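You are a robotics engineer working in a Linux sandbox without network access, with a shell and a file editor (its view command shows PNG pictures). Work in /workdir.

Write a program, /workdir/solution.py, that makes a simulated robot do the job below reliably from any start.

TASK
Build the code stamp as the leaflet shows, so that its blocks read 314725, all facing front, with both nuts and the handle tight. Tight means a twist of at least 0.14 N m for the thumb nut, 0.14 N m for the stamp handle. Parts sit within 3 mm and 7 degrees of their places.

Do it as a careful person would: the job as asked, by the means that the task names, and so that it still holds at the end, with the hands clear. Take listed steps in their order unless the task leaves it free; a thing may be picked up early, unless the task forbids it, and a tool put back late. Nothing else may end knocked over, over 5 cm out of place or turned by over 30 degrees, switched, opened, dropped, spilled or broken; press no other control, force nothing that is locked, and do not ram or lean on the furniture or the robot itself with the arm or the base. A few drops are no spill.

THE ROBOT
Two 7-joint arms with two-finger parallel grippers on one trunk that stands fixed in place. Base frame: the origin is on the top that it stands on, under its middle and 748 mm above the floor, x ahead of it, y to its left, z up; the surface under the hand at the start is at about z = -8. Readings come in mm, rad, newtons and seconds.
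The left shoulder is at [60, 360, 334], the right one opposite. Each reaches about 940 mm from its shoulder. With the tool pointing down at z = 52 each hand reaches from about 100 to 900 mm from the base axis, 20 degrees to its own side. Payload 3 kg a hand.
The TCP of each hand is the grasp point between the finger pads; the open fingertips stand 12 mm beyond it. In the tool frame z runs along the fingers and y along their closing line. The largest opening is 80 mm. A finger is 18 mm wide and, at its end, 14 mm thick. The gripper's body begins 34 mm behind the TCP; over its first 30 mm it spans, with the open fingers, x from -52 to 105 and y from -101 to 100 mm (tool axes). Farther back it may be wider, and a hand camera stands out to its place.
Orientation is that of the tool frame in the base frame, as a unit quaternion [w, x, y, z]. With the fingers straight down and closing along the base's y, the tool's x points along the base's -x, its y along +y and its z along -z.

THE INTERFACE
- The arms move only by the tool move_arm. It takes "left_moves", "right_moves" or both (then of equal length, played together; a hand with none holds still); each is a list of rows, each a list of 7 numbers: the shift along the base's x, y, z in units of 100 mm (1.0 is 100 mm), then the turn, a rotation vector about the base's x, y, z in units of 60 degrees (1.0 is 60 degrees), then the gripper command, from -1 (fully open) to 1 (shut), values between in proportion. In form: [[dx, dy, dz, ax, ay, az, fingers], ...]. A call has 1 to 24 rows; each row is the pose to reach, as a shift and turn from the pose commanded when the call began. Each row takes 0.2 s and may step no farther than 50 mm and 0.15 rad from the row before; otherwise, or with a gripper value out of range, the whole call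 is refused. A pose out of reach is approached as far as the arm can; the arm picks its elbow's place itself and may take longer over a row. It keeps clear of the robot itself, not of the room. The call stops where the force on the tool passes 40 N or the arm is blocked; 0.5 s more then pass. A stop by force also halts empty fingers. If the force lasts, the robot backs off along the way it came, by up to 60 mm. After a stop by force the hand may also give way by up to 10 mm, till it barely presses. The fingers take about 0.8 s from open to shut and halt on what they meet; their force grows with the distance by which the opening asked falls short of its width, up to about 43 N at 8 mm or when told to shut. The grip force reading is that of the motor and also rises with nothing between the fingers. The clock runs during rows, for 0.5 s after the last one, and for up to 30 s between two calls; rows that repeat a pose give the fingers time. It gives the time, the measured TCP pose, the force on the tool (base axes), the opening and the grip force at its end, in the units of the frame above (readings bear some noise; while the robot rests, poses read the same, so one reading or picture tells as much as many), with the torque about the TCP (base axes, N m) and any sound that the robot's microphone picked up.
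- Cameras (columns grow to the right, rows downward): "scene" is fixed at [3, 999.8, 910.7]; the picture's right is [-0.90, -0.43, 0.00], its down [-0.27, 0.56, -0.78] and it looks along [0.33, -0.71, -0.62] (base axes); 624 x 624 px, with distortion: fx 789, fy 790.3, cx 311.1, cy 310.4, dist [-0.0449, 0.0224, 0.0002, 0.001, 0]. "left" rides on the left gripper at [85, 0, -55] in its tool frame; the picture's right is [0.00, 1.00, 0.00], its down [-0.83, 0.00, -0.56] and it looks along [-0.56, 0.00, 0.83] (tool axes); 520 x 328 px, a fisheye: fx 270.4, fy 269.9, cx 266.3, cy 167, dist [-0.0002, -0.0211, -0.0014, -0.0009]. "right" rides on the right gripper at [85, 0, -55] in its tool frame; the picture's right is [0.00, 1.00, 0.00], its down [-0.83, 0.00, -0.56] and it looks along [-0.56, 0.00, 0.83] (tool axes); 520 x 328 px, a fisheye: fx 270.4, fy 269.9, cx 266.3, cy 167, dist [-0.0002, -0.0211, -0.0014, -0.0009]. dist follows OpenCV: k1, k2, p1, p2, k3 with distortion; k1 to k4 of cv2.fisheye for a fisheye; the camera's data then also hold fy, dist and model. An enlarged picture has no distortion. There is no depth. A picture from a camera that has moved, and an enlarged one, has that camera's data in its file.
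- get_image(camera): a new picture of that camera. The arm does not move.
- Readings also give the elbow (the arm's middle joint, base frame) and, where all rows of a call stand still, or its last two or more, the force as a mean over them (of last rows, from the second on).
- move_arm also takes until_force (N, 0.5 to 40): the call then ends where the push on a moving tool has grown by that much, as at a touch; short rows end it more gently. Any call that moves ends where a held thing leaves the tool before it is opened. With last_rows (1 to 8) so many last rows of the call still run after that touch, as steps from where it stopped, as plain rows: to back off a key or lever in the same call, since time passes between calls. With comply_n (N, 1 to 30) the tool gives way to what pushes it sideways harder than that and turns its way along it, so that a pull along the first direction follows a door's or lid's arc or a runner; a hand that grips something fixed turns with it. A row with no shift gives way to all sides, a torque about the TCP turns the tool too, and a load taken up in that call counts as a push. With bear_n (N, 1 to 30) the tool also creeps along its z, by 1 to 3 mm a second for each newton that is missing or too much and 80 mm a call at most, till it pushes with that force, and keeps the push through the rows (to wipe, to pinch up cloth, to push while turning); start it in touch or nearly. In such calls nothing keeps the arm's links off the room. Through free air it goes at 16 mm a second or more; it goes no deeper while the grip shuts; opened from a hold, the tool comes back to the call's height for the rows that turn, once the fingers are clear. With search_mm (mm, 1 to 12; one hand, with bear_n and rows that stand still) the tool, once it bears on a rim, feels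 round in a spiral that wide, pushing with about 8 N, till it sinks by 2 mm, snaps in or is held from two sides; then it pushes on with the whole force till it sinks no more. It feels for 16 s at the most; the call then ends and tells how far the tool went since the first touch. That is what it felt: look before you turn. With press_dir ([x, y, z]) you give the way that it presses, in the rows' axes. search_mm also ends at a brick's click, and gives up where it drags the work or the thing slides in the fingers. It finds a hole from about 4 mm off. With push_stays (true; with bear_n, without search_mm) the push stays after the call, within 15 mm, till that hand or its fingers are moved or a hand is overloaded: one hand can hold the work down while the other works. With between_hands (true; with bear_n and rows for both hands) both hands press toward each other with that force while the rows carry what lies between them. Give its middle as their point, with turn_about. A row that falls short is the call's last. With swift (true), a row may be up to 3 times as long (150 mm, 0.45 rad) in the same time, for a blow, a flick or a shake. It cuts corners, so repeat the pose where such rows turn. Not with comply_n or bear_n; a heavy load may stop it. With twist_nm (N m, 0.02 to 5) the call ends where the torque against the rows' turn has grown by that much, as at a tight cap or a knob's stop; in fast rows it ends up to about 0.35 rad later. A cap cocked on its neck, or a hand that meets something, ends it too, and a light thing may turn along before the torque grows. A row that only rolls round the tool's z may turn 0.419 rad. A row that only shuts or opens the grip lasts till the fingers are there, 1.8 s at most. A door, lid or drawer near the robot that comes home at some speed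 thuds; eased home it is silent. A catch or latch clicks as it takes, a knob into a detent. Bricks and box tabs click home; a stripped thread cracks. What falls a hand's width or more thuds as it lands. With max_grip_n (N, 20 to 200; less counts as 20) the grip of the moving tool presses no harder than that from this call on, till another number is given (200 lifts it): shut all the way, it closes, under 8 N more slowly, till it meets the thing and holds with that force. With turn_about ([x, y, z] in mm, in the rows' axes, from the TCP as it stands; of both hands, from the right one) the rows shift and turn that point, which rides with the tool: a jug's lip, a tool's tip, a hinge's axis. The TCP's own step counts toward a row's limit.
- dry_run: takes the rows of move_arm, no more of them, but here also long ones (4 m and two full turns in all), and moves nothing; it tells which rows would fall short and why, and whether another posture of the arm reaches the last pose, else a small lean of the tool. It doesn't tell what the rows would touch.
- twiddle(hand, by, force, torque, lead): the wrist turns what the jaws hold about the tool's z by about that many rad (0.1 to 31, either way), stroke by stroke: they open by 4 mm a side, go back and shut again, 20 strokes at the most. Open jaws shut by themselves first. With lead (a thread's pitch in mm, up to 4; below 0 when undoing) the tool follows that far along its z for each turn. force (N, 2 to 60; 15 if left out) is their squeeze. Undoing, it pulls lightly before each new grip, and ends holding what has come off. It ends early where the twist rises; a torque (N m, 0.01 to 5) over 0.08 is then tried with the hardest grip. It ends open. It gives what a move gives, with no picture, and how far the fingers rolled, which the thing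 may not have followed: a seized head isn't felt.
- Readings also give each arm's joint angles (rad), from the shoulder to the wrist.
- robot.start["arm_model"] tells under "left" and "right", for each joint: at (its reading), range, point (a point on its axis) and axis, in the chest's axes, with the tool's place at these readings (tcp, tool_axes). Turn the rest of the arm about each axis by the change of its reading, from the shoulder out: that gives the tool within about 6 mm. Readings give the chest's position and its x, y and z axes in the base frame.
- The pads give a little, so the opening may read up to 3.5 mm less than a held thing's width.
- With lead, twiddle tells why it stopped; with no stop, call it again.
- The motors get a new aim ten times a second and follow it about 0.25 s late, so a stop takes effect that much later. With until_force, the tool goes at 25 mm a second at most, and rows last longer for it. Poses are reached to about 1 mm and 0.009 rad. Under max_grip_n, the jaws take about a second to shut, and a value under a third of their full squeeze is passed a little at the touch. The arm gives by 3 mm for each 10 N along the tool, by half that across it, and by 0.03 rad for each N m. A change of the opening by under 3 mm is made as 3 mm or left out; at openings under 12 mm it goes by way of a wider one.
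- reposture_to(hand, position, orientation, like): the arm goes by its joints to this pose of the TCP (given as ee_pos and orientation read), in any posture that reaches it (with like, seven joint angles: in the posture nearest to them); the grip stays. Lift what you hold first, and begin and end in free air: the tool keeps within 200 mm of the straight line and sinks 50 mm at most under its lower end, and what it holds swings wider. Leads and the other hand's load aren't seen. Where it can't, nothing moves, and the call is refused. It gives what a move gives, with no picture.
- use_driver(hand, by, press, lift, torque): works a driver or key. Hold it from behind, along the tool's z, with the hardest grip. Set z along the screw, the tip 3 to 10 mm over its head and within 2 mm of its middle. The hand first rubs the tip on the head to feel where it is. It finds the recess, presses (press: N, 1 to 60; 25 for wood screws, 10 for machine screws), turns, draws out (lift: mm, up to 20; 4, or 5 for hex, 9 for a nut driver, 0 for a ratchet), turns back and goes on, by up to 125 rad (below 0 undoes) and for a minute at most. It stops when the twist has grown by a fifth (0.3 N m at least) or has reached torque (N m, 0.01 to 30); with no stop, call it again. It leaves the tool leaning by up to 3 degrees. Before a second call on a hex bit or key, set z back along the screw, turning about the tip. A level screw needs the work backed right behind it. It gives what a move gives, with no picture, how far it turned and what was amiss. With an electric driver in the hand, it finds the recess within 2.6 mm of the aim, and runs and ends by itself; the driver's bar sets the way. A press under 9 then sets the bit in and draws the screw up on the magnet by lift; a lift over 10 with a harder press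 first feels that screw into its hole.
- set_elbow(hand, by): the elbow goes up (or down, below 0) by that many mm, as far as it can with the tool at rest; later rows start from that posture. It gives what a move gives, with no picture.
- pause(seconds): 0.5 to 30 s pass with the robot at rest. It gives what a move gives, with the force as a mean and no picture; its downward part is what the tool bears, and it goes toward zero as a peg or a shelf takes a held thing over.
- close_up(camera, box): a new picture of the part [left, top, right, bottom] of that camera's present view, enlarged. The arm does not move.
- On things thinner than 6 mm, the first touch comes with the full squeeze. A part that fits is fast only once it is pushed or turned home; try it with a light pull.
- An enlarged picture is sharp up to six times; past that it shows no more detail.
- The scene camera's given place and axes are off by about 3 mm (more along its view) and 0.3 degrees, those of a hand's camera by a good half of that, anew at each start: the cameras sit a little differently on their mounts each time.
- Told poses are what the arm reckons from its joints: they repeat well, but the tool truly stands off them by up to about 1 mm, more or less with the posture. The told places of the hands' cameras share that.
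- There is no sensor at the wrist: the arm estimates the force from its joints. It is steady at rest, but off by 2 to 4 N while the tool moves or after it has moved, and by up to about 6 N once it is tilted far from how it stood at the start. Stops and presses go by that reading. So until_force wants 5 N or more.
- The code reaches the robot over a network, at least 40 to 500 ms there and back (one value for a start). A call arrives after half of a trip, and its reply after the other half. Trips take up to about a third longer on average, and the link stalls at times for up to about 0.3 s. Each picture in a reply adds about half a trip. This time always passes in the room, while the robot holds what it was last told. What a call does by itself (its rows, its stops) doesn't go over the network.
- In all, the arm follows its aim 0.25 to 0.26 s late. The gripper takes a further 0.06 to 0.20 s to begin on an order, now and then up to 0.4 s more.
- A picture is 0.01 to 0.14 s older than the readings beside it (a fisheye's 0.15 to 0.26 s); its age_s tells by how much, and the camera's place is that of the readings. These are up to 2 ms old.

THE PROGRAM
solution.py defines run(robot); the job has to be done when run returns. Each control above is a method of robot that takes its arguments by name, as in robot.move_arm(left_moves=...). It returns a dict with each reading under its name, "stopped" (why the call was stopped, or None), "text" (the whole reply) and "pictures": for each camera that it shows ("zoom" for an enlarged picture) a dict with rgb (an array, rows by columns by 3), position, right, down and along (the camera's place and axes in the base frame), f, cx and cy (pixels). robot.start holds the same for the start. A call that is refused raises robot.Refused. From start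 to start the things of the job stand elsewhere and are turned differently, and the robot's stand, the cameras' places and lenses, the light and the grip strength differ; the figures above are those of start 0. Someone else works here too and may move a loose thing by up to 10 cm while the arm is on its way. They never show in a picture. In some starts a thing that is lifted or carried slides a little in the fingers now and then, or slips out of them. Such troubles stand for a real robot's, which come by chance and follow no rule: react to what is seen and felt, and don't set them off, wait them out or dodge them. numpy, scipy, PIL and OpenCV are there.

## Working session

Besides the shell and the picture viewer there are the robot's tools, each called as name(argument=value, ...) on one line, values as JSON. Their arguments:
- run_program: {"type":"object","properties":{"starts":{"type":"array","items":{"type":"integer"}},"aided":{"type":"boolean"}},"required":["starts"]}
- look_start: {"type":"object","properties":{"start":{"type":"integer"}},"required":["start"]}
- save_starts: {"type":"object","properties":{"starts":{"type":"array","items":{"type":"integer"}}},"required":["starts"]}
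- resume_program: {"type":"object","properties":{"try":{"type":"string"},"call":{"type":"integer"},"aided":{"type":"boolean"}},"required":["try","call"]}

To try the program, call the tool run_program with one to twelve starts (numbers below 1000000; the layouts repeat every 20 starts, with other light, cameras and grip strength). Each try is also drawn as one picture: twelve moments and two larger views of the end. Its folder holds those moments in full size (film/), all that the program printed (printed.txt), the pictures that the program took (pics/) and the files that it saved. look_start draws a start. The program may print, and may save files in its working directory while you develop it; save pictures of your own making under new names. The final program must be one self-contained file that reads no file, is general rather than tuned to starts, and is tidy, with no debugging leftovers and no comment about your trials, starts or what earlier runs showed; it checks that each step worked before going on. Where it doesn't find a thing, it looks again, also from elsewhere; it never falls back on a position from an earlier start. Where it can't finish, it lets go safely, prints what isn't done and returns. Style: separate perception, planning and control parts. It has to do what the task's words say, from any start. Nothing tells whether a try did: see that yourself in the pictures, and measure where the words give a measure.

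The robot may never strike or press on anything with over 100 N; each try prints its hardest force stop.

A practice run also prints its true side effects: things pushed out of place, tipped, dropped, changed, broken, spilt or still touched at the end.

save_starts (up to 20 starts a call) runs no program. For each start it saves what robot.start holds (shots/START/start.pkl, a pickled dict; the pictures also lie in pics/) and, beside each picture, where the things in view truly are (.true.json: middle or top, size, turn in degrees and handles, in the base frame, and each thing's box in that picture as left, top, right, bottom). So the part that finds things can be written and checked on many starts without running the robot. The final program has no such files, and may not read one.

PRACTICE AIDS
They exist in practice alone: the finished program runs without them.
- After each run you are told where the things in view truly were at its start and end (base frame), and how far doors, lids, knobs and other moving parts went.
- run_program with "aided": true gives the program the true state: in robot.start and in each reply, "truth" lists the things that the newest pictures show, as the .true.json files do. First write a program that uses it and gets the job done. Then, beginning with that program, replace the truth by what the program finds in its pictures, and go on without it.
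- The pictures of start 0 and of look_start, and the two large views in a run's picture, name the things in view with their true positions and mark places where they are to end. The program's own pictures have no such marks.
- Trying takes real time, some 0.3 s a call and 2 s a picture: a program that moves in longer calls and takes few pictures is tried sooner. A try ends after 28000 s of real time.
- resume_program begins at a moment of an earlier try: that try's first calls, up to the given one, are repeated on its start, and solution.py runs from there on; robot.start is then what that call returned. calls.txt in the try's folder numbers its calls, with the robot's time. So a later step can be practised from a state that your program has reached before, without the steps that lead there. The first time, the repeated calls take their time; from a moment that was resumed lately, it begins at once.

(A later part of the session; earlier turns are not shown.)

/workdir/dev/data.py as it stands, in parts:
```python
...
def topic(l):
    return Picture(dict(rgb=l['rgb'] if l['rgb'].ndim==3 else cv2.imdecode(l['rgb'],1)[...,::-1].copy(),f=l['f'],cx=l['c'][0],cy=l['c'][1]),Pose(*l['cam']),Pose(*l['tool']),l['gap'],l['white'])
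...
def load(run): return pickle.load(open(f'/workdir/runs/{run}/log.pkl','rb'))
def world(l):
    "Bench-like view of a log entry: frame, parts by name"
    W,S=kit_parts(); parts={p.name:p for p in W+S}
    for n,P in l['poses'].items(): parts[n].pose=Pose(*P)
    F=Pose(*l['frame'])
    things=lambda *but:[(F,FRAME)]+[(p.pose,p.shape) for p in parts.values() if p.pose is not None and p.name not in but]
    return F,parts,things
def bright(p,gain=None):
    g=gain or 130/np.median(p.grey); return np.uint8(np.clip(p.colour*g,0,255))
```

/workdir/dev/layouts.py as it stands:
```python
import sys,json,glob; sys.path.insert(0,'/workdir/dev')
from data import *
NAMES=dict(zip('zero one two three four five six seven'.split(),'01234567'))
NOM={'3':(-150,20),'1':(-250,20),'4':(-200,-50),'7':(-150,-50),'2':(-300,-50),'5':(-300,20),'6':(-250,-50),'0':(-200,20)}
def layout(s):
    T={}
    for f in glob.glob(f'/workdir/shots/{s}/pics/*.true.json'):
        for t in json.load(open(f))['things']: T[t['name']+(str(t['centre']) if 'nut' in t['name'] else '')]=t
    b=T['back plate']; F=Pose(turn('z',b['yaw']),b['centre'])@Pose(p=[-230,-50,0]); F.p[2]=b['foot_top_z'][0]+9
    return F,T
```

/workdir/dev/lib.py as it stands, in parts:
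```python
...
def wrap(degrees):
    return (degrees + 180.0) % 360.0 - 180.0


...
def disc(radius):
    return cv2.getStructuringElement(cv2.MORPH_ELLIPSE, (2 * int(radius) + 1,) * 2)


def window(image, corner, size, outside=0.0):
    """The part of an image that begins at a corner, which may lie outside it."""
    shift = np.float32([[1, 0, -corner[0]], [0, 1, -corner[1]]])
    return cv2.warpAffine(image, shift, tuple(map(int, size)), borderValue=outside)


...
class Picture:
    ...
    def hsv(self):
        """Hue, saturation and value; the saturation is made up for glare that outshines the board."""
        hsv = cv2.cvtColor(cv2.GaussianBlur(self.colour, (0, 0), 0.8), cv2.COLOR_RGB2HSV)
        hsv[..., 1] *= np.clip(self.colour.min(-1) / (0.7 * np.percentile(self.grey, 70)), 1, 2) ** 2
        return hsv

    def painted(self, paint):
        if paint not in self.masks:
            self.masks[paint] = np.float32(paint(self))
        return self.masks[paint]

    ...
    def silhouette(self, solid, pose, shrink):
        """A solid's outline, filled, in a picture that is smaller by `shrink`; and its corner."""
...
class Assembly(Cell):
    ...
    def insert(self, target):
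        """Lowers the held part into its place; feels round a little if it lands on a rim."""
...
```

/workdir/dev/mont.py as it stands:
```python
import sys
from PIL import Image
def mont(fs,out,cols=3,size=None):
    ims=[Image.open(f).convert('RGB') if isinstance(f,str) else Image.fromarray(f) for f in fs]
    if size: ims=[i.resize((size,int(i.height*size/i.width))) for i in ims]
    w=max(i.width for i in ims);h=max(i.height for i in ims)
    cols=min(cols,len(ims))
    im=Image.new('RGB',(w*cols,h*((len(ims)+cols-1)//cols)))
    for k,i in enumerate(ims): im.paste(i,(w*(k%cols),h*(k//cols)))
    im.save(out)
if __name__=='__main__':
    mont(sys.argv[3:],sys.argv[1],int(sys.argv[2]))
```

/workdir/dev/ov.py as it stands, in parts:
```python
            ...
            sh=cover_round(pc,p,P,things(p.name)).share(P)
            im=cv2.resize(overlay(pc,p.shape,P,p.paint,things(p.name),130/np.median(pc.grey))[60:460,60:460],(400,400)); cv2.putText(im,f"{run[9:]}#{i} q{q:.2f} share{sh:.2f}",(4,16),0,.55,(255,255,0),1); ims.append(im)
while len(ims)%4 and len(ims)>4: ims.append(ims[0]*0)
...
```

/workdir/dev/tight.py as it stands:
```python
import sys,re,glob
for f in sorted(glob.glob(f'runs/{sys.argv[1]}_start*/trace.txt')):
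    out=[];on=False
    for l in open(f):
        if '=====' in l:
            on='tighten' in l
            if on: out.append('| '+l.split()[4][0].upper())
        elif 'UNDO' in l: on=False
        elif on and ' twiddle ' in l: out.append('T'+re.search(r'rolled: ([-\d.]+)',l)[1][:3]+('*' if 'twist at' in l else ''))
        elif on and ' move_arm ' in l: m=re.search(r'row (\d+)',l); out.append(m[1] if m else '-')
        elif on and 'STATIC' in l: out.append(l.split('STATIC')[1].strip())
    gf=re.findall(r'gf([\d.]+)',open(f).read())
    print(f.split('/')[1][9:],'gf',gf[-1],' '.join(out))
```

run_program(starts=[120,124,125,128,132,133,134,136,138,139])

```text
start 120: the program ran to its end; ended at 1434 s after 684 calls; force stops 0; side effects: none; picture: runs/042_start120/film.png
truly, at the start (base frame, mm): number one block middle [394.0, 313.0, 20.0], turned -101.0 degrees; number two block middle [336.0, 376.0, 20.0], turned -101.0 degrees; number three block middle [374.0, 215.0, 20.0], turned -101.0 degrees; number four block middle [316.0, 278.0, 20.0], turned -101.0 degrees; number five block middle [404.0, 362.0, 20.0], turned -101.0 degrees; number seven block middle [306.0, 229.0, 20.0], turned -101.0 degrees; back plate middle [328.0, -164.0, 24.0], turned -101.0 degrees; thumb nut middle [254.0, -77.0, 12.0], turned -101.0 degrees; thumb nut middle [242.0, -136.0, 12.0], turned -101.0 degrees; stamp handle middle [227.0, -209.0, 40.0], turned -101.0 degrees; leaflet middle [619.0, 12.0, 125.0], turned -101.0 degrees; red t-shirt middle [511.0, 553.0, 29.0], its own corners (two of the hem, then the upper outer ends) [[446.0, 572.0, -2.0], [504.0, 554.0, -2.0], [526.0, 458.0, -1.0], [467.0, 625.0, -3.0]], the middle of its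 top edge [606.0, 509.0, -2.0], 19% lying open; returns basket middle [518.0, 543.0, 25.0], turned -101.0 degrees; number six block middle [326.0, 327.0, 20.0], turned -101.0 degrees; number zero block middle [384.0, 264.0, 20.0], turned -101.0 degrees; stamp kit board middle [354.0, 66.0, 6.0], turned -101.0 degrees
truly, at the end (base frame, mm): number one block middle [331.0, 101.0, 22.0], turned -102.0 degrees; number two block middle [319.0, 43.0, 22.0], turned -102.0 degrees; number three block middle [335.0, 121.0, 22.0], turned -102.0 degrees; number four block middle [327.0, 81.0, 22.0], turned -103.0 degrees; number five block middle [315.0, 23.0, 22.0], turned -102.0 degrees; number seven block middle [323.0, 62.0, 22.0], turned -102.0 degrees; back plate middle [326.0, 71.0, 48.0], turned -102.0 degrees; thumb nut middle [340.0, 144.0, 54.0], turned -158.0 degrees; thumb nut middle [310.0, -1.0, 53.0], turned -93.0 degrees; stamp handle middle [326.0, 71.0, 82.0], turned -84.0 degrees
The stamp is built and reads 314725.

start 124: the program ran to its end; ended at 1501 s after 691 calls; force stops 0; side effects: none; picture: runs/042_start124/film.png
truly, at the start (base frame, mm): number one block middle [272.0, 182.0, 25.0], turned -85.0 degrees; number two block middle [198.0, 226.0, 25.0], turned -85.0 degrees; number three block middle [280.0, 82.0, 25.0], turned -85.0 degrees; number four block middle [207.0, 126.0, 25.0], turned -85.0 degrees; number five block middle [268.0, 231.0, 25.0], turned -85.0 degrees; number seven block middle [211.0, 76.0, 25.0], turned -85.0 degrees; back plate middle [342.0, -294.0, 29.0], turned -85.0 degrees; thumb nut middle [247.0, -232.0, 17.0], turned -85.0 degrees; thumb nut middle [252.0, -292.0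, 17.0], turned -85.0 degrees; stamp handle middle [258.0, -366.0, 45.0], turned -85.0 degrees; leaflet middle [573.0, -53.0, 130.0], turned -85.0 degrees
truly, at the end (base frame, mm): number one block middle [271.0, -40.0, 27.0], turned -85.0 degrees; number two block middle [276.0, -99.0, 27.0], turned -85.0 degrees; number three block middle [269.0, -20.0, 27.0], turned -85.0 degrees; number five block middle [277.0, -119.0, 27.0], turned -85.0 degrees; back plate middle [274.0, -69.0, 53.0], turned -86.0 degrees; thumb nut middle [279.0, -143.0, 58.0], turned 90.0 degrees; thumb nut middle [267.0, 4.0, 59.0], turned 160.0 degrees; stamp handle middle [274.0, -69.0, 87.0], turned -55.0 degrees
The stamp is built and reads 314725.

start 125: the program ran to its end; ended at 1585 s after 692 calls; force stops 0; side effects: none; picture: runs/042_start125/film.png
truly, at the start (base frame, mm): number one block middle [303.0, 259.0, 27.0], turned -79.0 degrees; number two block middle [225.0, 295.0, 27.0], turned -79.0 degrees; number three block middle [322.0, 161.0, 27.0], turned -79.0 degrees; number four block middle [244.0, 197.0, 27.0], turned -79.0 degrees; number five block middle [311.0, 291.0, 27.0], turned 96.0 degrees; number seven block middle [253.0, 148.0, 27.0], turned -79.0 degrees; back plate middle [423.0, -207.0, 31.0], turned -79.0 degrees; thumb nut middle [321.0, -155.0, 19.0], turned -79.0 degrees; thumb nut middle [332.0, -214.0, 19.0], turned -79.0 degrees; stamp handle middle [346.0, -287.0, 47.0], turned -79.0 degrees; leaflet middle [614.0, 108.0, 132.0], turned -79.0 degrees; red t-shirt middle [320.0, 526.0, 36.0], its own corners (two of the hem, then the upper outer ends) [[252.0, 519.0, 5.0], [314.0, 524.0, 5.0], [370.0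, 443.0, 6.0], [252.0, 576.0, 4.0]], the middle of its top edge [425.0, 522.0, 5.0], 19% lying open; number zero block middle [313.0, 210.0, 27.0], turned -79.0 degrees; returns basket middle [330.0, 519.0, 32.0], turned -79.0 degrees; number six block middle [234.0, 246.0, 27.0], turned -79.0 degrees; stamp kit board middle [360.0, 16.0, 13.0], turned -79.0 degrees
truly, at the end (base frame, mm): number one block middle [324.0, 40.0, 29.0], turned -79.0 degrees; number two block middle [335.0, -19.0, 29.0], turned -79.0 degrees; number three block middle [321.0, 59.0, 29.0], turned -79.0 degrees; number four block middle [328.0, 20.0, 29.0], turned -79.0 degrees; number five block middle [339.0, -39.0, 29.0], turned -79.0 degrees; number seven block middle [332.0, 1.0, 29.0], turned -79.0 degrees; back plate middle [330.0, 11.0, 55.0], turned -80.0 degrees; thumb nut middle [344.0, -62.0, 61.0], turned 85.0 degrees; thumb nut middle [316.0, 83.0, 61.0], turned -156.0 degrees; stamp handle middle [330.0, 11.0, 89.0], turned -58.0 degrees
The stamp is built and reads 314725.

start 128: the program ran to its end; ended at 1664 s after 771 calls; force stops 0; side effects: none; picture: runs/042_start128/film.png
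truly, at the start (base frame, mm): number one block middle [279.0, 231.0, 20.0], turned -90.0 degrees; number two block middle [210.0, 281.0, 20.0], turned -90.0 degrees; number three block middle [279.0, 131.0, 20.0], turned -90.0 degrees; number four block middle [209.0, 181.0, 20.0], turned -90.0 degrees; number five block middle [280.0, 281.0, 20.0], turned -90.0 degrees; number seven block middle [209.0, 131.0, 20.0], turned -90.0 degrees; back plate middle [306.0, -250.0, 24.0], turned -90.0 degrees; thumb nut middle [216.0, -179.0, 12.0], turned -90.0 degrees; thumb nut middle [216.0, -239.0, 12.0], turned -90.0 degrees; stamp handle middle [216.0, -314.0, 40.0], turned -90.0 degrees; leaflet middle [557.0, -21.0, 125.0], turned -90.0 degrees; red t-shirt middle [347.0, 488.0, 29.0], its own corners (two of the hem, then the upper outer ends) [[280.0, 495.0, -3.0], [341.0, 488.0, -2.0], [381.0, 398.0, -1.0], [291.0, 551.0, -3.0]], the middle of its top edge [449.0, 464.0, -2.0], 19% lying open; returns basket middle [356.0, 480.0, 25.0], turned -90.0 degrees; number zero block middle [279.0, 181.0, 20.0], turned -90.0 degrees; number six block middle [209.0, 231.0, 20.0], turned -90.0 degrees
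truly, at the end (base frame, mm): number one block middle [258.0, 11.0, 22.0], turned -91.0 degrees; number three block middle [258.0, 31.0, 22.0], turned -90.0 degrees; number five block middle [257.0, -69.0, 22.0], turned -91.0 degrees; back plate middle [258.0, -19.0, 47.0], turned -91.0 degrees; thumb nut middle [258.0, 55.0, 54.0], turned -122.0 degrees; thumb nut middle [257.0, -93.0, 53.0], turned 40.0 degrees; stamp handle middle [258.0, -19.0, 82.0], turned -55.0 degrees
Trying to install the left thumb nut: the left arm was stopped: stopped in row 6 (left hand): the held thing left the tool; the commanded pose is now the measured one
The stamp is built and reads 314725.

start 132: the program ran to its end; ended at 1543 s after 713 calls; force stops 0; side effects: none; picture: runs/042_start132/film.png
truly, at the start (base frame, mm): number one block middle [278.0, 161.0, 26.0], turned -85.0 degrees; number two block middle [204.0, 204.0, 26.0], turned -85.0 degrees; number three block middle [288.0, 61.0, 26.0], turned -85.0 degrees; number four block middle [213.0, 104.0, 26.0], turned -85.0 degrees; number five block middle [274.0, 210.0, 26.0], turned -85.0 degrees; number seven block middle [218.0, 54.0, 26.0], turned -85.0 degrees; back plate middle [353.0, -314.0, 29.0], turned -85.0 degrees; thumb nut middle [257.0, -253.0, 17.0], turned -85.0 degrees; thumb nut middle [270.0, -318.0, 17.0], turned 121.0 degrees; stamp handle middle [270.0, -388.0, 45.0], turned -85.0 degrees; leaflet middle [574.0, -40.0, 130.0], turned -84.0 degrees; number zero block middle [283.0, 111.0, 26.0], turned -85.0 degrees
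truly, at the end (base frame, mm): number one block middle [279.0, -60.0, 28.0], turned -85.0 degrees; number three block middle [278.0, -40.0, 28.0], turned -85.0 degrees; number five block middle [286.0, -140.0, 28.0], turned -85.0 degrees; back plate middle [282.0, -90.0, 53.0], turned -85.0 degrees; thumb nut middle [275.0, -16.0, 59.0], turned 163.0 degrees; thumb nut middle [288.0, -164.0, 59.0], turned -116.0 degrees; stamp handle middle [282.0, -90.0, 87.0], turned -50.0 degrees
Trying to install the right thumb nut: it isn't between the fingers
The stamp is built and reads 314725.

start 133: the program ran to its end; ended at 1502 s after 678 calls; force stops 0; side effects: none; picture: runs/042_start133/film.png
truly, at the start (base frame, mm): number one block middle [358.0, 308.0, 18.0], turned -98.0 degrees; number two block middle [295.0, 367.0, 18.0], turned -98.0 degrees; number three block middle [345.0, 209.0, 18.0], turned -98.0 degrees; number four block middle [282.0, 268.0, 18.0], turned -98.0 degrees; number five block middle [365.0, 358.0, 18.0], turned -98.0 degrees; number seven block middle [276.0, 218.0, 18.0], turned -98.0 degrees; back plate middle [325.0, -172.0, 22.0], turned -98.0 degrees; thumb nut middle [245.0, -90.0, 10.0], turned -98.0 degrees; thumb nut middle [237.0, -150.0, 10.0], turned -98.0 degrees; stamp handle middle [227.0, -224.0, 38.0], turned -98.0 degrees; leaflet middle [603.0, 24.0, 123.0], turned -98.0 degrees; red t-shirt middle [458.0, 556.0, 27.0], its own corners (two of the hem, then the upper outer ends) [[392.0, 571.0, -4.0], [451.0, 556.0, -4.0], [480.0, 462.0, -3.0], [410.0, 625.0, -5.0]], the middle of its top edge [556.0, 519.0, -4.0], 19% lying open; returns basket middle [465.0, 546.0, 23.0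], turned -98.0 degrees; number zero block middle [352.0, 259.0, 18.0], turned -98.0 degrees; number six block middle [289.0, 317.0, 18.0], turned -98.0 degrees
truly, at the end (base frame, mm): number one block middle [309.0, 92.0, 20.0], turned -97.0 degrees; number two block middle [302.0, 33.0, 20.0], turned -97.0 degrees; number three block middle [312.0, 112.0, 20.0], turned -98.0 degrees; number four block middle [306.0, 72.0, 20.0], turned -98.0 degrees; number five block middle [299.0, 13.0, 20.0], turned -98.0 degrees; number seven block middle [304.0, 52.0, 20.0], turned -98.0 degrees; back plate middle [305.0, 62.0, 46.0], turned -98.0 degrees; thumb nut middle [315.0, 136.0, 52.0], turned 162.0 degrees; thumb nut middle [295.0, -11.0, 51.0], turned 63.0 degrees; stamp handle middle [305.0, 62.0, 80.0], turned -60.0 degrees
The stamp is built and reads 314725.

start 134: the program ran to its end; ended at 1472 s after 698 calls; force stops 0; side effects: none; picture: runs/042_start134/film.png
truly, at the start (base frame, mm): number one block middle [305.0, 212.0, 24.0], turned -84.0 degrees; number three block middle [316.0, 112.0, 24.0], turned -84.0 degrees; number four block middle [241.0, 154.0, 24.0], turned -84.0 degrees; number five block middle [299.0, 261.0, 24.0], turned -84.0 degrees; number seven block middle [246.0, 104.0, 24.0], turned -84.0 degrees; back plate middle [389.0, -262.0, 27.0], turned -84.0 degrees; thumb nut middle [291.0, -203.0, 15.0], turned -84.0 degrees; thumb nut middle [298.0, -262.0, 15.0], turned -84.0 degrees; stamp handle middle [306.0, -337.0, 43.0], turned -84.0 degrees; leaflet middle [611.0, -5.0, 129.0], turned -84.0 degrees; stamp frame middle [313.0, -39.0, 36.0], turned -84.0 degrees; stamp kit board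 middle [343.0, -36.0, 10.0], turned -84.0 degrees; number zero block middle [310.0, 162.0, 24.0], turned -84.0 degrees; red t-shirt middle [342.0, 476.0, 33.0], its own corners (two of the hem, then the upper outer ends) [[274.0, 475.0, 1.0], [335.0, 475.0, 2.0], [386.0, 390.0, 3.0], [278.0, 531.0, 1.0]], the middle of its top edge [446.0, 464.0, 2.0], 19% lying open
truly, at the end (base frame, mm): number one block middle [310.0, -9.0, 26.0], turned -83.0 degrees; number two block middle [316.0, -69.0, 26.0], turned -84.0 degrees; number three block middle [307.0, 10.0, 26.0], turned -84.0 degrees; number four block middle [312.0, -29.0, 26.0], turned -84.0 degrees; number five block middle [318.0, -89.0, 26.0], turned -84.0 degrees; number seven block middle [314.0, -49.0, 26.0], turned -84.0 degrees; back plate middle [313.0, -39.0, 51.0], turned -84.0 degrees; thumb nut middle [305.0, 34.0, 58.0], turned -117.0 degrees; thumb nut middle [321.0, -113.0, 57.0], turned 91.0 degrees; stamp handle middle [313.0, -40.0, 85.0], turned -46.0 degrees
The stamp is built and reads 314725.

start 136: the program ran to its end; ended at 510 s after 326 calls; force stops 0; side effects: none; picture: runs/042_start136/film.png
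truly, at the start (base frame, mm): number one block middle [386.0, 228.0, 21.0], turned -101.0 degrees; number two block middle [327.0, 290.0, 21.0], turned -101.0 degrees; number three block middle [368.0, 130.0, 21.0], turned -101.0 degrees; number four block middle [308.0, 192.0, 21.0], turned -101.0 degrees; number five block middle [395.0, 277.0, 21.0], turned -101.0 degrees; number seven block middle [316.0, 124.0, 21.0], turned 147.0 degrees; back plate middle [328.0, -250.0, 24.0], turned -101.0 degrees; thumb nut middle [252.0, -164.0, 12.0], turned -101.0 degrees; thumb nut middle [241.0, -223.0, 12.0], turned -101.0 degrees; stamp handle middle [227.0, -297.0, 40.0], turned -101.0 degrees; leaflet middle [615.0, -69.0, 125.0], turned -101.0 degrees; number zero block middle [377.0, 179.0, 21.0], turned -101.0 degrees; number six block middle [317.0, 241.0, 21.0], turned -101.0 degrees; red t-shirt middle [499.0, 470.0, 29.0], its own corners (two of the hem, then the upper outer ends) [[434.0, 488.0, -2.0], [492.0, 471.0, -2.0], [516.0, 375.0, 0.0], [454.0, 541.0, -2.0]], the middle of its top edge [595.0, 428.0, -2.0], 19% lying open; returns basket middle [506.0, 460.0, 25.0], turned -101.0 degrees; stamp kit board middle [350.0, -20.0, 7.0], turned -101.0 degrees
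truly, at the end (base frame, mm): number one block middle [400.0, 2.0, 21.0], turned -90.0 degrees; number two block middle [327.0, 290.0, 21.0], turned -101.0 degrees; number three block middle [330.0, 34.0, 23.0], turned -101.0 degrees; number four block middle [308.0, 192.0, 21.0], turned -101.0 degrees; number five block middle [395.0, 277.0, 21.0], turned -101.0 degrees; number seven block middle [316.0, 124.0, 21.0], turned 147.0 degrees; back plate middle [328.0, -250.0, 24.0], turned -101.0 degrees; thumb nut middle [252.0, -164.0, 12.0], turned -101.0 degrees; thumb nut middle [241.0, -223.0, 12.0], turned -101.0 degrees; stamp handle middle [227.0, -297.0, 40.0], turned -101.0 degrees
Trying to install the block 1: it doesn't sit in the fingers as it should
Stopped: the block 1 wasn't found.
Not done: the block 1 isn't fitted; the block 4 isn't fitted; the block 7 isn't fitted; the block 2 isn't fitted; the block 5 isn't fitted; the back plate isn't fitted; the left thumb nut isn't fitted; the right thumb nut isn't fitted; the handle isn't fitted.

start 138: the program ran to its end; ended at 1389 s after 689 calls; force stops 1, the hardest at 40 N; side effects: none; picture: runs/042_start138/film.png
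truly, at the start (base frame, mm): number one block middle [345.0, 334.0, 19.0], turned -104.0 degrees; number two block middle [289.0, 399.0, 19.0], turned -104.0 degrees; number three block middle [321.0, 237.0, 19.0], turned -104.0 degrees; number four block middle [265.0, 302.0, 19.0], turned -104.0 degrees; number five block middle [357.0, 382.0, 19.0], turned -104.0 degrees; number seven block middle [253.0, 254.0, 19.0], turned -104.0 degrees; back plate middle [260.0, -139.0, 23.0], turned -104.0 degrees; thumb nut middle [189.0, -50.0, 11.0], turned -104.0 degrees; thumb nut middle [175.0, -108.0, 11.0], turned -104.0 degrees; stamp handle middle [157.0, -181.0, 39.0], turned -104.0 degrees; leaflet middle [547.0, 2.0, 124.0], turned -103.0 degrees; red t-shirt middle [472.0, 569.0, 28.0], its own corners (two of the hem, then the upper outer ends) [[407.0, 591.0, -3.0], [465.0, 570.0, -3.0], [483.0, 473.0, -2.0], [431.0, 643.0, -4.0]], the middle of its top edge [565.0, 521.0, -3.0], 19% lying open; returns basket middle [478.0, 559.0, 24.0], turned -104.0 degrees; stamp kit board middle [295.0, 89.0, 5.0], turned -104.0 degrees; stamp frame middle [266.0, 96.0, 32.0], turned -104.0 degrees; number six block middle [277.0, 351.0, 19.0], turned -104.0 degrees
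truly, at the end (base frame, mm): number one block middle [273.0, 125.0, 21.0], turned -104.0 degrees; number two block middle [259.0, 67.0, 21.0], turned -103.0 degrees; number three block middle [278.0, 145.0, 21.0], turned -104.0 degrees; number four block middle [268.0, 106.0, 21.0], turned -104.0 degrees; number five block middle [254.0, 47.0, 21.0], turned -104.0 degrees; number seven block middle [264.0, 86.0, 21.0], turned -104.0 degrees; back plate middle [266.0, 96.0, 47.0], turned -104.0 degrees; thumb nut middle [284.0, 168.0, 53.0], turned 117.0 degrees; thumb nut middle [248.0, 24.0, 53.0], turned 56.0 degrees; stamp handle middle [266.0, 96.0, 81.0], turned -141.0 degrees
The stamp is built and reads 314725.

start 139: the program ran to its end; ended at 850 s after 468 calls; force stops 0; side effects: none; picture: runs/042_start139/film.png
truly, at the start (base frame, mm): number one block middle [377.0, 167.0, 23.0], turned -98.0 degrees; number two block middle [315.0, 226.0, 23.0], turned -98.0 degrees; number three block middle [363.0, 68.0, 23.0], turned -98.0 degrees; number four block middle [301.0, 127.0, 23.0], turned -98.0 degrees; number five block middle [384.0, 217.0, 23.0], turned -98.0 degrees; number seven block middle [294.0, 78.0, 23.0], turned -98.0 degrees; back plate middle [340.0, -312.0, 27.0], turned -98.0 degrees; thumb nut middle [260.0, -230.0, 15.0], turned -98.0 degrees; thumb nut middle [266.0, -311.0, 15.0], turned -95.0 degrees; stamp handle middle [241.0, -364.0, 43.0], turned -98.0 degrees; leaflet middle [619.0, -120.0, 128.0], turned -98.0 degrees; number zero block middle [370.0, 118.0, 23.0], turned -98.0 degrees; number six block middle [308.0, 177.0, 23.0], turned -98.0 degrees; stamp frame middle [322.0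, -78.0, 36.0], turned -98.0 degrees; stamp kit board middle [352.0, -82.0, 9.0], turned -98.0 degrees; red t-shirt middle [479.0, 414.0, 32.0], its own corners (two of the hem, then the upper outer ends) [[413.0, 430.0, 1.0], [473.0, 415.0, 1.0], [500.0, 320.0, 2.0], [432.0, 483.0, 0.0]], the middle of its top edge [577.0, 376.0, 1.0], 19% lying open
truly, at the end (base frame, mm): number one block middle [409.0, 1.0, 23.0], turned -90.0 degrees; number two block middle [315.0, 226.0, 23.0], turned -98.0 degrees; number three block middle [330.0, -29.0, 25.0], turned -99.0 degrees; number four block middle [301.0, 127.0, 23.0], turned -98.0 degrees; number five block middle [384.0, 217.0, 23.0], turned -98.0 degrees; number seven block middle [294.0, 78.0, 23.0], turned -98.0 degrees; back plate middle [340.0, -312.0, 27.0], turned -98.0 degrees; thumb nut middle [260.0, -230.0, 15.0], turned -98.0 degrees; thumb nut middle [266.0, -311.0, 15.0], turned -95.0 degrees; stamp handle middle [241.0, -364.0, 43.0], turned -98.0 degrees
Trying to install the block 1: it doesn't sit in the fingers as it should
Trying to install the block 1: it doesn't sit in the fingers as it should
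Trying to install the block 1: it doesn't sit in the fingers as it should
Trying to install the block 1: it doesn't sit in the fingers as it should
Stopped: the block 1 wasn't found.
Not done: the block 1 isn't fitted; the block 4 isn't fitted; the block 7 isn't fitted; the block 2 isn't fitted; the block 5 isn't fitted; the back plate isn't fitted; the left thumb nut isn't fitted; the right thumb nut isn't fitted; the handle isn't fitted.
```

```bash
cd /workdir; python3 dev/tight.py 042; awk '/===== 2 /,0' runs/042_start136/trace.txt | cut -c1-170 | sed 's/  */ /g' | grep -v -e dry -e untwist| head -20; grep -n -B4 -A3 "passed its limit" runs/042_start138/trace.txt | cut -c1-220
```

```text
120 gf 40.4 | R <0.02> <0.04> T5.4* 10 3 <0.20> | L <0.22> <0.24> T0.0* 3 13 <0.23> | R <0.28> <0.29> 7 3 <0.20> | H <0.24> <0.23> T0.0* 3 3 <0.24> | E <0.40> <0.51> <0.04> <0.16> <0.21> <0.21>
124 gf 31.9 | R <-0.00> <0.00> T4.9* 4 5 <0.35> | L <0.09> <0.08> T3.3* 6 4 <0.38> | R <0.27> <0.28> 8 3 <0.40> | H <0.34> <0.46> T0.0* 3 3 <0.15> | E <0.24> <0.42> <0.32> <0.26> <0.34> <0.31>
125 gf 27.0 | R <0.01> <0.01> T8.7 4 3 <0.22> | L <0.09> <0.09> T8.7 13 - <0.13> | R <0.19> <0.17> 7 12 <0.32> | H <0.31> <0.34> T0.0* 3 4 <0.19> | E <0.33> <0.34> <0.27> <0.34> <0.21> <0.18>
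128 gf 24.9 | R <-0.01> <-0.06> T7.2* 5 - <0.07> | L <0.05> <0.07> T5.3* 6 17 <0.24> | R <0.20> <0.18> 8 3 <0.25> | H <0.18> <0.23> T0.0* 3 - <-0.07> | E <0.29> <0.36> <-0.01> <0.05> <0.08> <0.07>
132 gf 27.0 | R <0.12> <-0.05> T3.9* 3 - <0.12> | L <0.19> <0.22> T8.7 8 12 <0.38> | R <0.09> <0.03> 4 - <0.01> | H <0.26> <0.43> T0.1* 3 3 <0.12> | E <0.39> <0.43> <0.20> <0.09> <0.25> <0.21>
133 gf 29.0 | R <0.03> <-0.02> T4.6* 11 3 <0.26> | L <0.10> <0.05> T8.7 8 13 <0.36> | R <0.24> <0.20> 7 - <-0.01> | H <0.23> <0.20> T0.0* 3 4 <0.21> | E <0.18> <0.33> <0.05> <0.19> <0.25> <0.27>
134 gf 42.4 | R <0.02> <0.00> T3.3* 2 3 <0.28> | L <0.06> <0.04> T8.7 3 9 <0.20> | R <0.01> <0.08> 2 3 <0.37> | H <0.28> <0.26> T0.0* 3 3 <0.09> | E <0.43> <0.43> <0.32> <0.32> <0.19> <0.14>
136 gf 39.5 
138 gf 39.4 | R <-0.11> <-0.07> T5.6* 2 3 <0.19> | L <0.06> <0.04> T4.6* 2 12 <0.29> | R <0.05> <0.15> 3 3 <0.42> | H <0.21> <0.52> T0.0* 3 3 <0.21> | E <0.26> <0.52> <0.44> <0.32> <0.07> <0.14>
139 gf 38.7 
[119|169s] ===== 2 install block 1
[124|174s] survey #19 [-252. 20.] 1[-250 21 -3]t4 4[-200 -52 -4]t4 7[-135 -31 -4]t1 2[-301 -50 -4]t3 5[-301 20 -4]t3 6[-251 -51 -3]t4 0[-200 20 
[132|185s] measure#21 block 1 [-249.9 19.5 -2.8][ 0. 0.1 -179.7] q0.56 4.7s
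[134|185s] plan right j[0.6 0.5] final=True cost0.1 w24+0 pick80.0,[0. 0. 0.] place79.0,[ 0. -0. 0.] target[-30. -0. -0.9][0. 0. 0.] 0.3s
[139|195s] remeasure#22 [-250. 19.5 -3.2][-0. 0.2 0.1] d[-0.1 0.1 -0.3] q0.60 0.1s
[146|206s] measure_seat #23 [-0. 0.2 -0. ][-0. -0. -0.] 0.4s
[150|210s] measure_held#24 d[-0.1 -0.1 -0.6][-0.2 -0.3 -0.2] q0.34 gap23.2 0.6s
[150|210s] SETBACK it doesn't sit in the fingers as it should
[157|216s] measure_held#25 d[-0.3 0.1 -0.5][-0.3 -0.4 -0. ] q0.40 gap23.2 0.6s
[159|222s] feel short 8.5 [0.1 0.7 8.4] F[-3.7 0.2 -0.4] gap23.2 gf39.5 0.0s
[167|232s] survey #26 [-31. 75.] 1[-31 75 -3]t0 7[-135 -31 -4]t1 5.3s
[175|245s] measure#28 block 1 [-30.9 75.1 -3.1][-0. -0.1 10.7] q0.41 4.1s
[175|245s] read 1 True 0.71
[180|254s] survey #29 [ 0 120] 4.8s
[185|262s] survey #30 [0 0] 7[-135 -31 -4]t1 6[-31 76 -3]t1 5.0s
[190|272s] survey #31 [ 0 -110] 7[-135 -31 -4]t1 5.0s
[195|281s] survey #32 [-240 120] 5[-301 19 -4]t3 0[-199 19 -3]t0 4.7s
[200|289s] survey #33 [-240 0] 4[-199 -50 -3]t3 7[-135 -31 -4]t1 2[-301 -51 -4]t3 5[-301 19 -4]t3 0[-199 20 -3]t0 4.1s
[212|309s] survey #34 [240 120] plate[231 49 0]t2 4.2s
[225|331s] survey #35 [-240 -110] 4[-199 -50 -3]t3 7[-135 -31 -4]t1 2[-301 -51 -4]t3 3.3s
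1-[2|5s] ODD set_elbow {'right hand out of reach, approached as far as the arm can': 'row 1'}
2-[4|10s] ODD set_elbow {'left hand out of reach, approached as far as the arm can': 'row 1'}
3-[5|11s]  untwist left [ 0.4 -0.   0.5] [ 0.8 -0.   0.1  2.5  0.   0.7 -0.7]
4:[30|48s] move_arm 0 stopped in row 20 (left hand): the force on the tool passed its limit at 40 N (the re  [-1.8  2.2 10. ][-179.9   -0.  -180. ] 0.4
5-[30|48s] ODD move_arm {'stops so far': '1, the hardest at 40 N'}
6-[30|48s]  feel short 3.5 [ 0.2 -0.   3.4] F[-0.8 -1.1  0.4] gap0.4 gf0.1 0.0s
7-[32|51s]  calibrate left [266.4  95.6  22.8][  -0.     0.  -103.7] mount[-2.61  0.61  2.42] 1.5s
```

```bash
cd /workdir && cat > dev/pm.py <<'E'
# usage: pm.py out.png run:idx,.. : picture and paint mask
import sys; sys.path.insert(0,'dev')
from data import *
ims=[]
for a in sys.argv[2:]:
    run,ix=a.split(':'); L=load(run)
    for i in eval('['+ix+']'):
        F,parts,things=world(L[i]); p=parts[L[i]['part']]; pc=topic(L[i])
        im=cv2.resize(bright(pc),(300,300),interpolation=cv2.INTER_AREA); cv2.putText(im,f"{run[9:]}#{i}",(4,16),0,.55,(255,255,0),1)
        m=cv2.resize(np.uint8(pc.painted(p.paint)*255),(300,300)); ims.append(np.vstack([im,np.dstack([m]*3)]))
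        h=pc.hsv; k=(h[...,1]>.35)&(np.abs(wrap(h[...,0]-p.paint.hue))<35); k[:130]=0;k[390:]=0;k[:,:130]=0;k[:,390:]=0
        print(run,i,pc.white.round(2),np.percentile(wrap(h[...,0][k]),[5,25,50,75,95]).round())
cv2.imwrite(sys.argv[1],np.hstack(ims)[...,::-1])
E
python3 dev/pm.py /tmp/a.png 042_start136:21,24,28 042_start139:21,24; sed -n 24,32p runs/042_start138/calls.txt | cut -c1-200; grep -h "calibrate" runs/042*/trace.txt | cut -d' ' -f2- | sed 's/  */ /g; s/\[[^]]*\]\[[^]]*\]//' | paste - - 
```

```text
042_start136 21 [0.94 1.01 1.05] [-9. -8. -7.  2. 34.]
042_start136 24 [0.94 1.01 1.05] [-10. -10.  -9.  -9.  -6.]
042_start136 28 [0.94 1.01 1.05] [-9. -9. -8. -2. 17.]
042_start139 21 [0.97 1.05 0.99] [-10.  -9.  -8.   3.  26.]
042_start139 24 [0.97 1.05 0.99] [-10. -10.  -9.  -8.  -6.]
24 35.4 s move_arm
25 36.5 s pause
26 36.7 s close_up
27 39.1 s move_arm
28 39.4 s dry_run
29 43.1 s move_arm
30 47.6 s move_arm
31 49.3 s move_arm
32 50.8 s move_arm
 calibrate left  mount[ 0.3 0.8 -1.78] 1.5s	 calibrate right  mount[ 0.46 0.49 -1.65] 1.4s
 calibrate left  mount[-0.73 0.01 1.44] 1.4s	 calibrate right  mount[-1.03 0.93 0.63] 1.5s
 calibrate left  mount[ 0.31 -1.62 -3.69] 1.5s	 calibrate right  mount[-0.93 1.05 -0.96] 1.5s
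 calibrate left  mount[-1.62 0.79 -0.22] 1.5s	 calibrate right  mount[0.08 0.52 1.13] 1.5s
 calibrate left  mount[ 0.6 -0.67 -2.96] 1.5s	 calibrate right  mount[ 1.95 0.21 -2.15] 1.4s
 calibrate left  mount[ 0.03 0.39 -0.21] 1.4s	 calibrate right  mount[ 1.33 -0.89 -0.46] 1.5s
 calibrate left  mount[ 0.29 -0.21 2.25] 1.5s	 calibrate right  mount[ 3.73 0.33 -6.43] 1.5s
 calibrate left  mount[ 2.22 1.29 -3.5 ] 1.5s	 calibrate right  mount[ 0.38 -2. -0.85] 1.4s
 calibrate left  mount[-2.61 0.61 2.42] 1.5s	 calibrate right  mount[ 0.54 -0.01 -0.12] 1.5s
 calibrate left  mount[-1.58 0.63 0.93] 1.5s	 calibrate right  mount[ 2.91 1.17 -4.65] 1.5s
```

View /tmp/a.png

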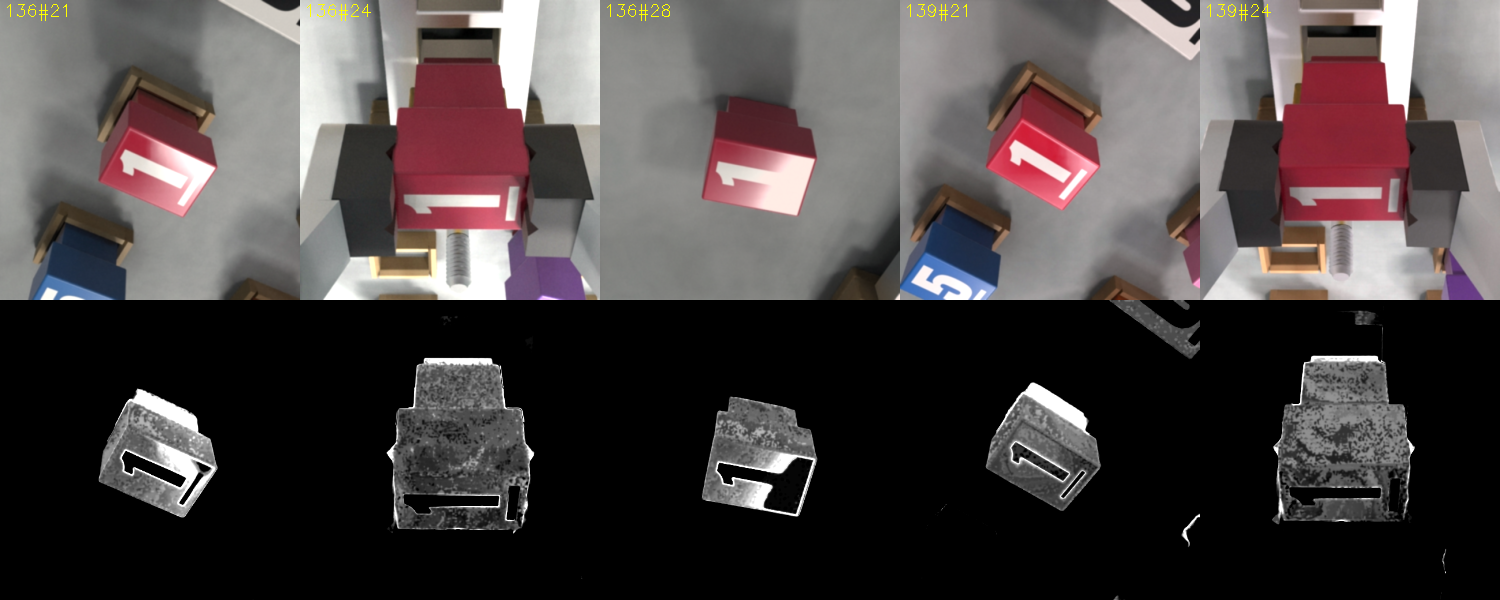

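```bash
cd /workdir && cat > dev/hues2.py <<'E'
import sys,os,glob; os.environ['OPENBLAS_NUM_THREADS']='1'; sys.path.insert(0,'dev')
from data import *
N=['block 3','block 1','block 4','block 7','block 2','block 5','left thumb nut','right thumb nut','handle']
def one(run):
    try: L=load(run)
    except Exception: return None
    o={}; W={}
    for l in L:
        if l.get('tag')=='reach_round' and l.get('part') in N and l['part'] not in o:
            F,parts,things=world(l); p=parts[l['part']]; pc=topic(l); m,c=pc.silhouette(p.shape,p.pose,1); m=cv2.erode(window(m,-c,pc.size),disc(6))>0
            h=pc.hsv[m]; h=h[(h[:,1]>p.paint.vivid)]
            if len(h)>50: o[p.name]=(np.median(wrap(h[:,0]-p.paint.hue)),np.median(h[:,1])); W[l['side']]=pc.white
    return run[9:].ljust(4)+' '.join(f"{o[n][0]:4.0f}/{o[n][1]*100:2.0f}" if n in o else '       ' for n in N)
from multiprocessing import Pool
print('    '+' '.join(n[-7:] for n in N))
for r in Pool(2).map(one,[f.split('/')[1] for f in sorted(glob.glob('runs/0[34][0125]_*/log.pkl')) if f[5:8] in('035','040','041','042')]): print(r)
E
python3 dev/hues2.py; cat dev/hues.py | head -30
```

```text
    block 3 block 1 block 4 block 7 block 2 block 5 umb nut umb nut handle
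62     1/81    3/75   -2/51                                                
65    -4/73   -6/69  -12/51    1/48   -6/73   -6/60    0/68    0/69    0/62
67     4/87    9/87    2/53   17/50    6/93    5/65   -0/81    0/78        
68    -1/93   -2/78   -5/64    1/56   -0/90   -4/73   -2/77   -2/77  -10/56
69     0/86    2/81   -1/56    7/54   -0/89   -1/72   -5/72                
70     0/84    0/76   -1/57    5/52    1/82   -2/66    5/74                
71     4/74   10/79    7/48   10/46    7/80    5/58                        
76     4/77    7/78    1/49    9/49    6/82    2/61    3/69    2/69   -5/57
77    -4/82   -7/73  -11/58   -0/53   -1/86   -5/69   -2/73   -2/72        
79     5/94   10/92    6/57   14/54    7/97    5/69    4/84    5/84   -4/57
81    -0/79   -2/72   -3/53    3/51    1/80   -2/65   -0/68    1/70   -8/46
82    -1/80   -0/71   -5/53    0/50   -2/79   -3/62   -5/71   -2/68   -4/52
83    -4/86   -4/76   -9/58    5/53   -3/84   -4/67   -6/76   -6/75   -7/49
86    -3/81   -1/74   -8/52    7/52   -3/82   -2/64   -1/75   -2/74   -4/57
87     3/82    5/81    3/53    6/50    5/87    3/65   -1/73   -1/111    1/58
89    -5/90   -9/79  -12/62   -1/59   -6/86   -6/75   -1/127   -1/144   -9/56
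90    -7/79   -7/73  -16/50    5/48   -5/77   -5/65   -1/72   -2/72   -7/63
91    -3/79   -6/72   -9/53    1/52   -3/77   -6/65   -3/65   -3/65  -11/53
95    -0/83   -0/76   -4/54    6/54   -1/85   -3/70    1/75    0/73   -4/51
97    -5/85   -7/78  -16/62    1/53   -7/82  -10/72   -6/77   -5/81  -11/54
100   -2/80   -3/73  -12/53    6/51   -0/81   -2/60   -3/104                
104   -1/92   -1/80   -3/64                                                
105   -4/76   -5/70   -6/51    3/50   -4/78   -2/62   -1/73    2/76  -12/46
108   -2/73   -4/68   -8/50    3/47   -1/74   -4/61   -0/75   -0/76   -4/61
112   -1/71   -1/62   -5/49    2/45   -0/76   -1/65   -1/74    0/68  -12/57
113   -6/78   -8/72  -19/53                                                
114   -2/83   -0/77   -4/56    5/53   -1/85   -2/68   -2/70   -0/107   -4/61
116    4/94    6/89    7/64    5/61    5/96    3/73   -3/70   -3/71   -6/54
118    4/90    7/86    2/57    8/53    4/96    3/68    1/82    2/80  -12/59
119   -0/82    2/76  -10/51   11/49    1/83   -0/62   -4/68   -5/71   -9/60
120   -2/78   -6/71  -10/54    2/50   -3/77   -5/64   -2/68   -2/61   -9/47
124    1/97    4/88   -3/64   11/57    4/98   -0/73   -0/79    0/76  -10/58
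125    0/80    1/75   -1/55    6/53   -0/82   -1/68    5/73    4/73   -6/50
128    1/85    2/77   -2/57    6/52    3/85   -1/64    2/69    2/67    0/57
132   -3/79   -3/73   -6/54    5/51   -0/81   -3/65   -3/66    2/94   -0/58
133   -4/77   -7/73  -10/55    1/51   -3/76   -6/68   -3/69   -4/68    1/54
134   -3/75   -4/68   -9/48    5/50   -3/74   -2/61    5/75    4/74   -5/49
136   -6/69  -10/66                                                        
138   -2/76   -4/70   -5/54    0/49   -3/77   -6/66    3/89    4/116   -7/49
139   -8/83  -10/76                                                        
import sys,glob; sys.path.insert(0,'dev')
from layouts import *
def hue_in(p,pts):
    px=p.project(pts); ok=p.contains(px,2)
    if ok.mean()<.5: return np.nan,np.nan
    hsv=p.hsv[px[ok,1].astype(int),px[ok,0].astype(int)]; k=hsv[:,1]>np.percentile(hsv[:,1],50)
    h=np.degrees(np.angle(np.exp(1j*np.radians(hsv[k,0])).mean())); h=h+np.median(wrap(hsv[k,0]-h))
    return h,np.median(hsv[k,1])
for run in sorted(glob.glob('runs/03[123]_*')):
    try: Lg=load(run[5:])
    except Exception as e: print(run,e); continue
    if len(Lg)<12: continue
    out=[]
    F=Pose(*Lg[11]['frame']); p=topic(Lg[11])
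    for d in '6123475':
        h,s=hue_in(p,F(Box([-7,-10,0],[7,10,12]).surface(1)+[*NOM[d],0])); out.append(f"{d}:{h:.0f}/{s:.2f}")
    wood=np.vstack([Box([88*s-0,-20,-4],[88*s+.01,20,-4]).surface(1)+[3*s,0,0] for s in (-1,1)])
    out.append('woodR '+' '.join(f"{hue_in(topic(Lg[k]),F(wood))[0]:.0f}" for k in (6,7,10)))
    out.append('| woodL '+' '.join(f"{hue_in(topic(Lg[k]),F(wood))[0]:.0f}" for k in (1,2)))
    p=topic(Lg[5])
    h,s=hue_in(p,F(Box([-8,-8,-5],[8,8,-4]).surface(1)+[160,-42,0])); out.append(f"N:{h:.0f}/{s:.2f}")
    h,s=hue_in(p,F(Box([-9,-9,20],[9,9,45]).surface(1)+[295,-42,0])); out.append(f"H:{h:.0f}/{s:.2f}")
    print(run[-2:],*out,'w',Lg[11]['white'].round(2))
```

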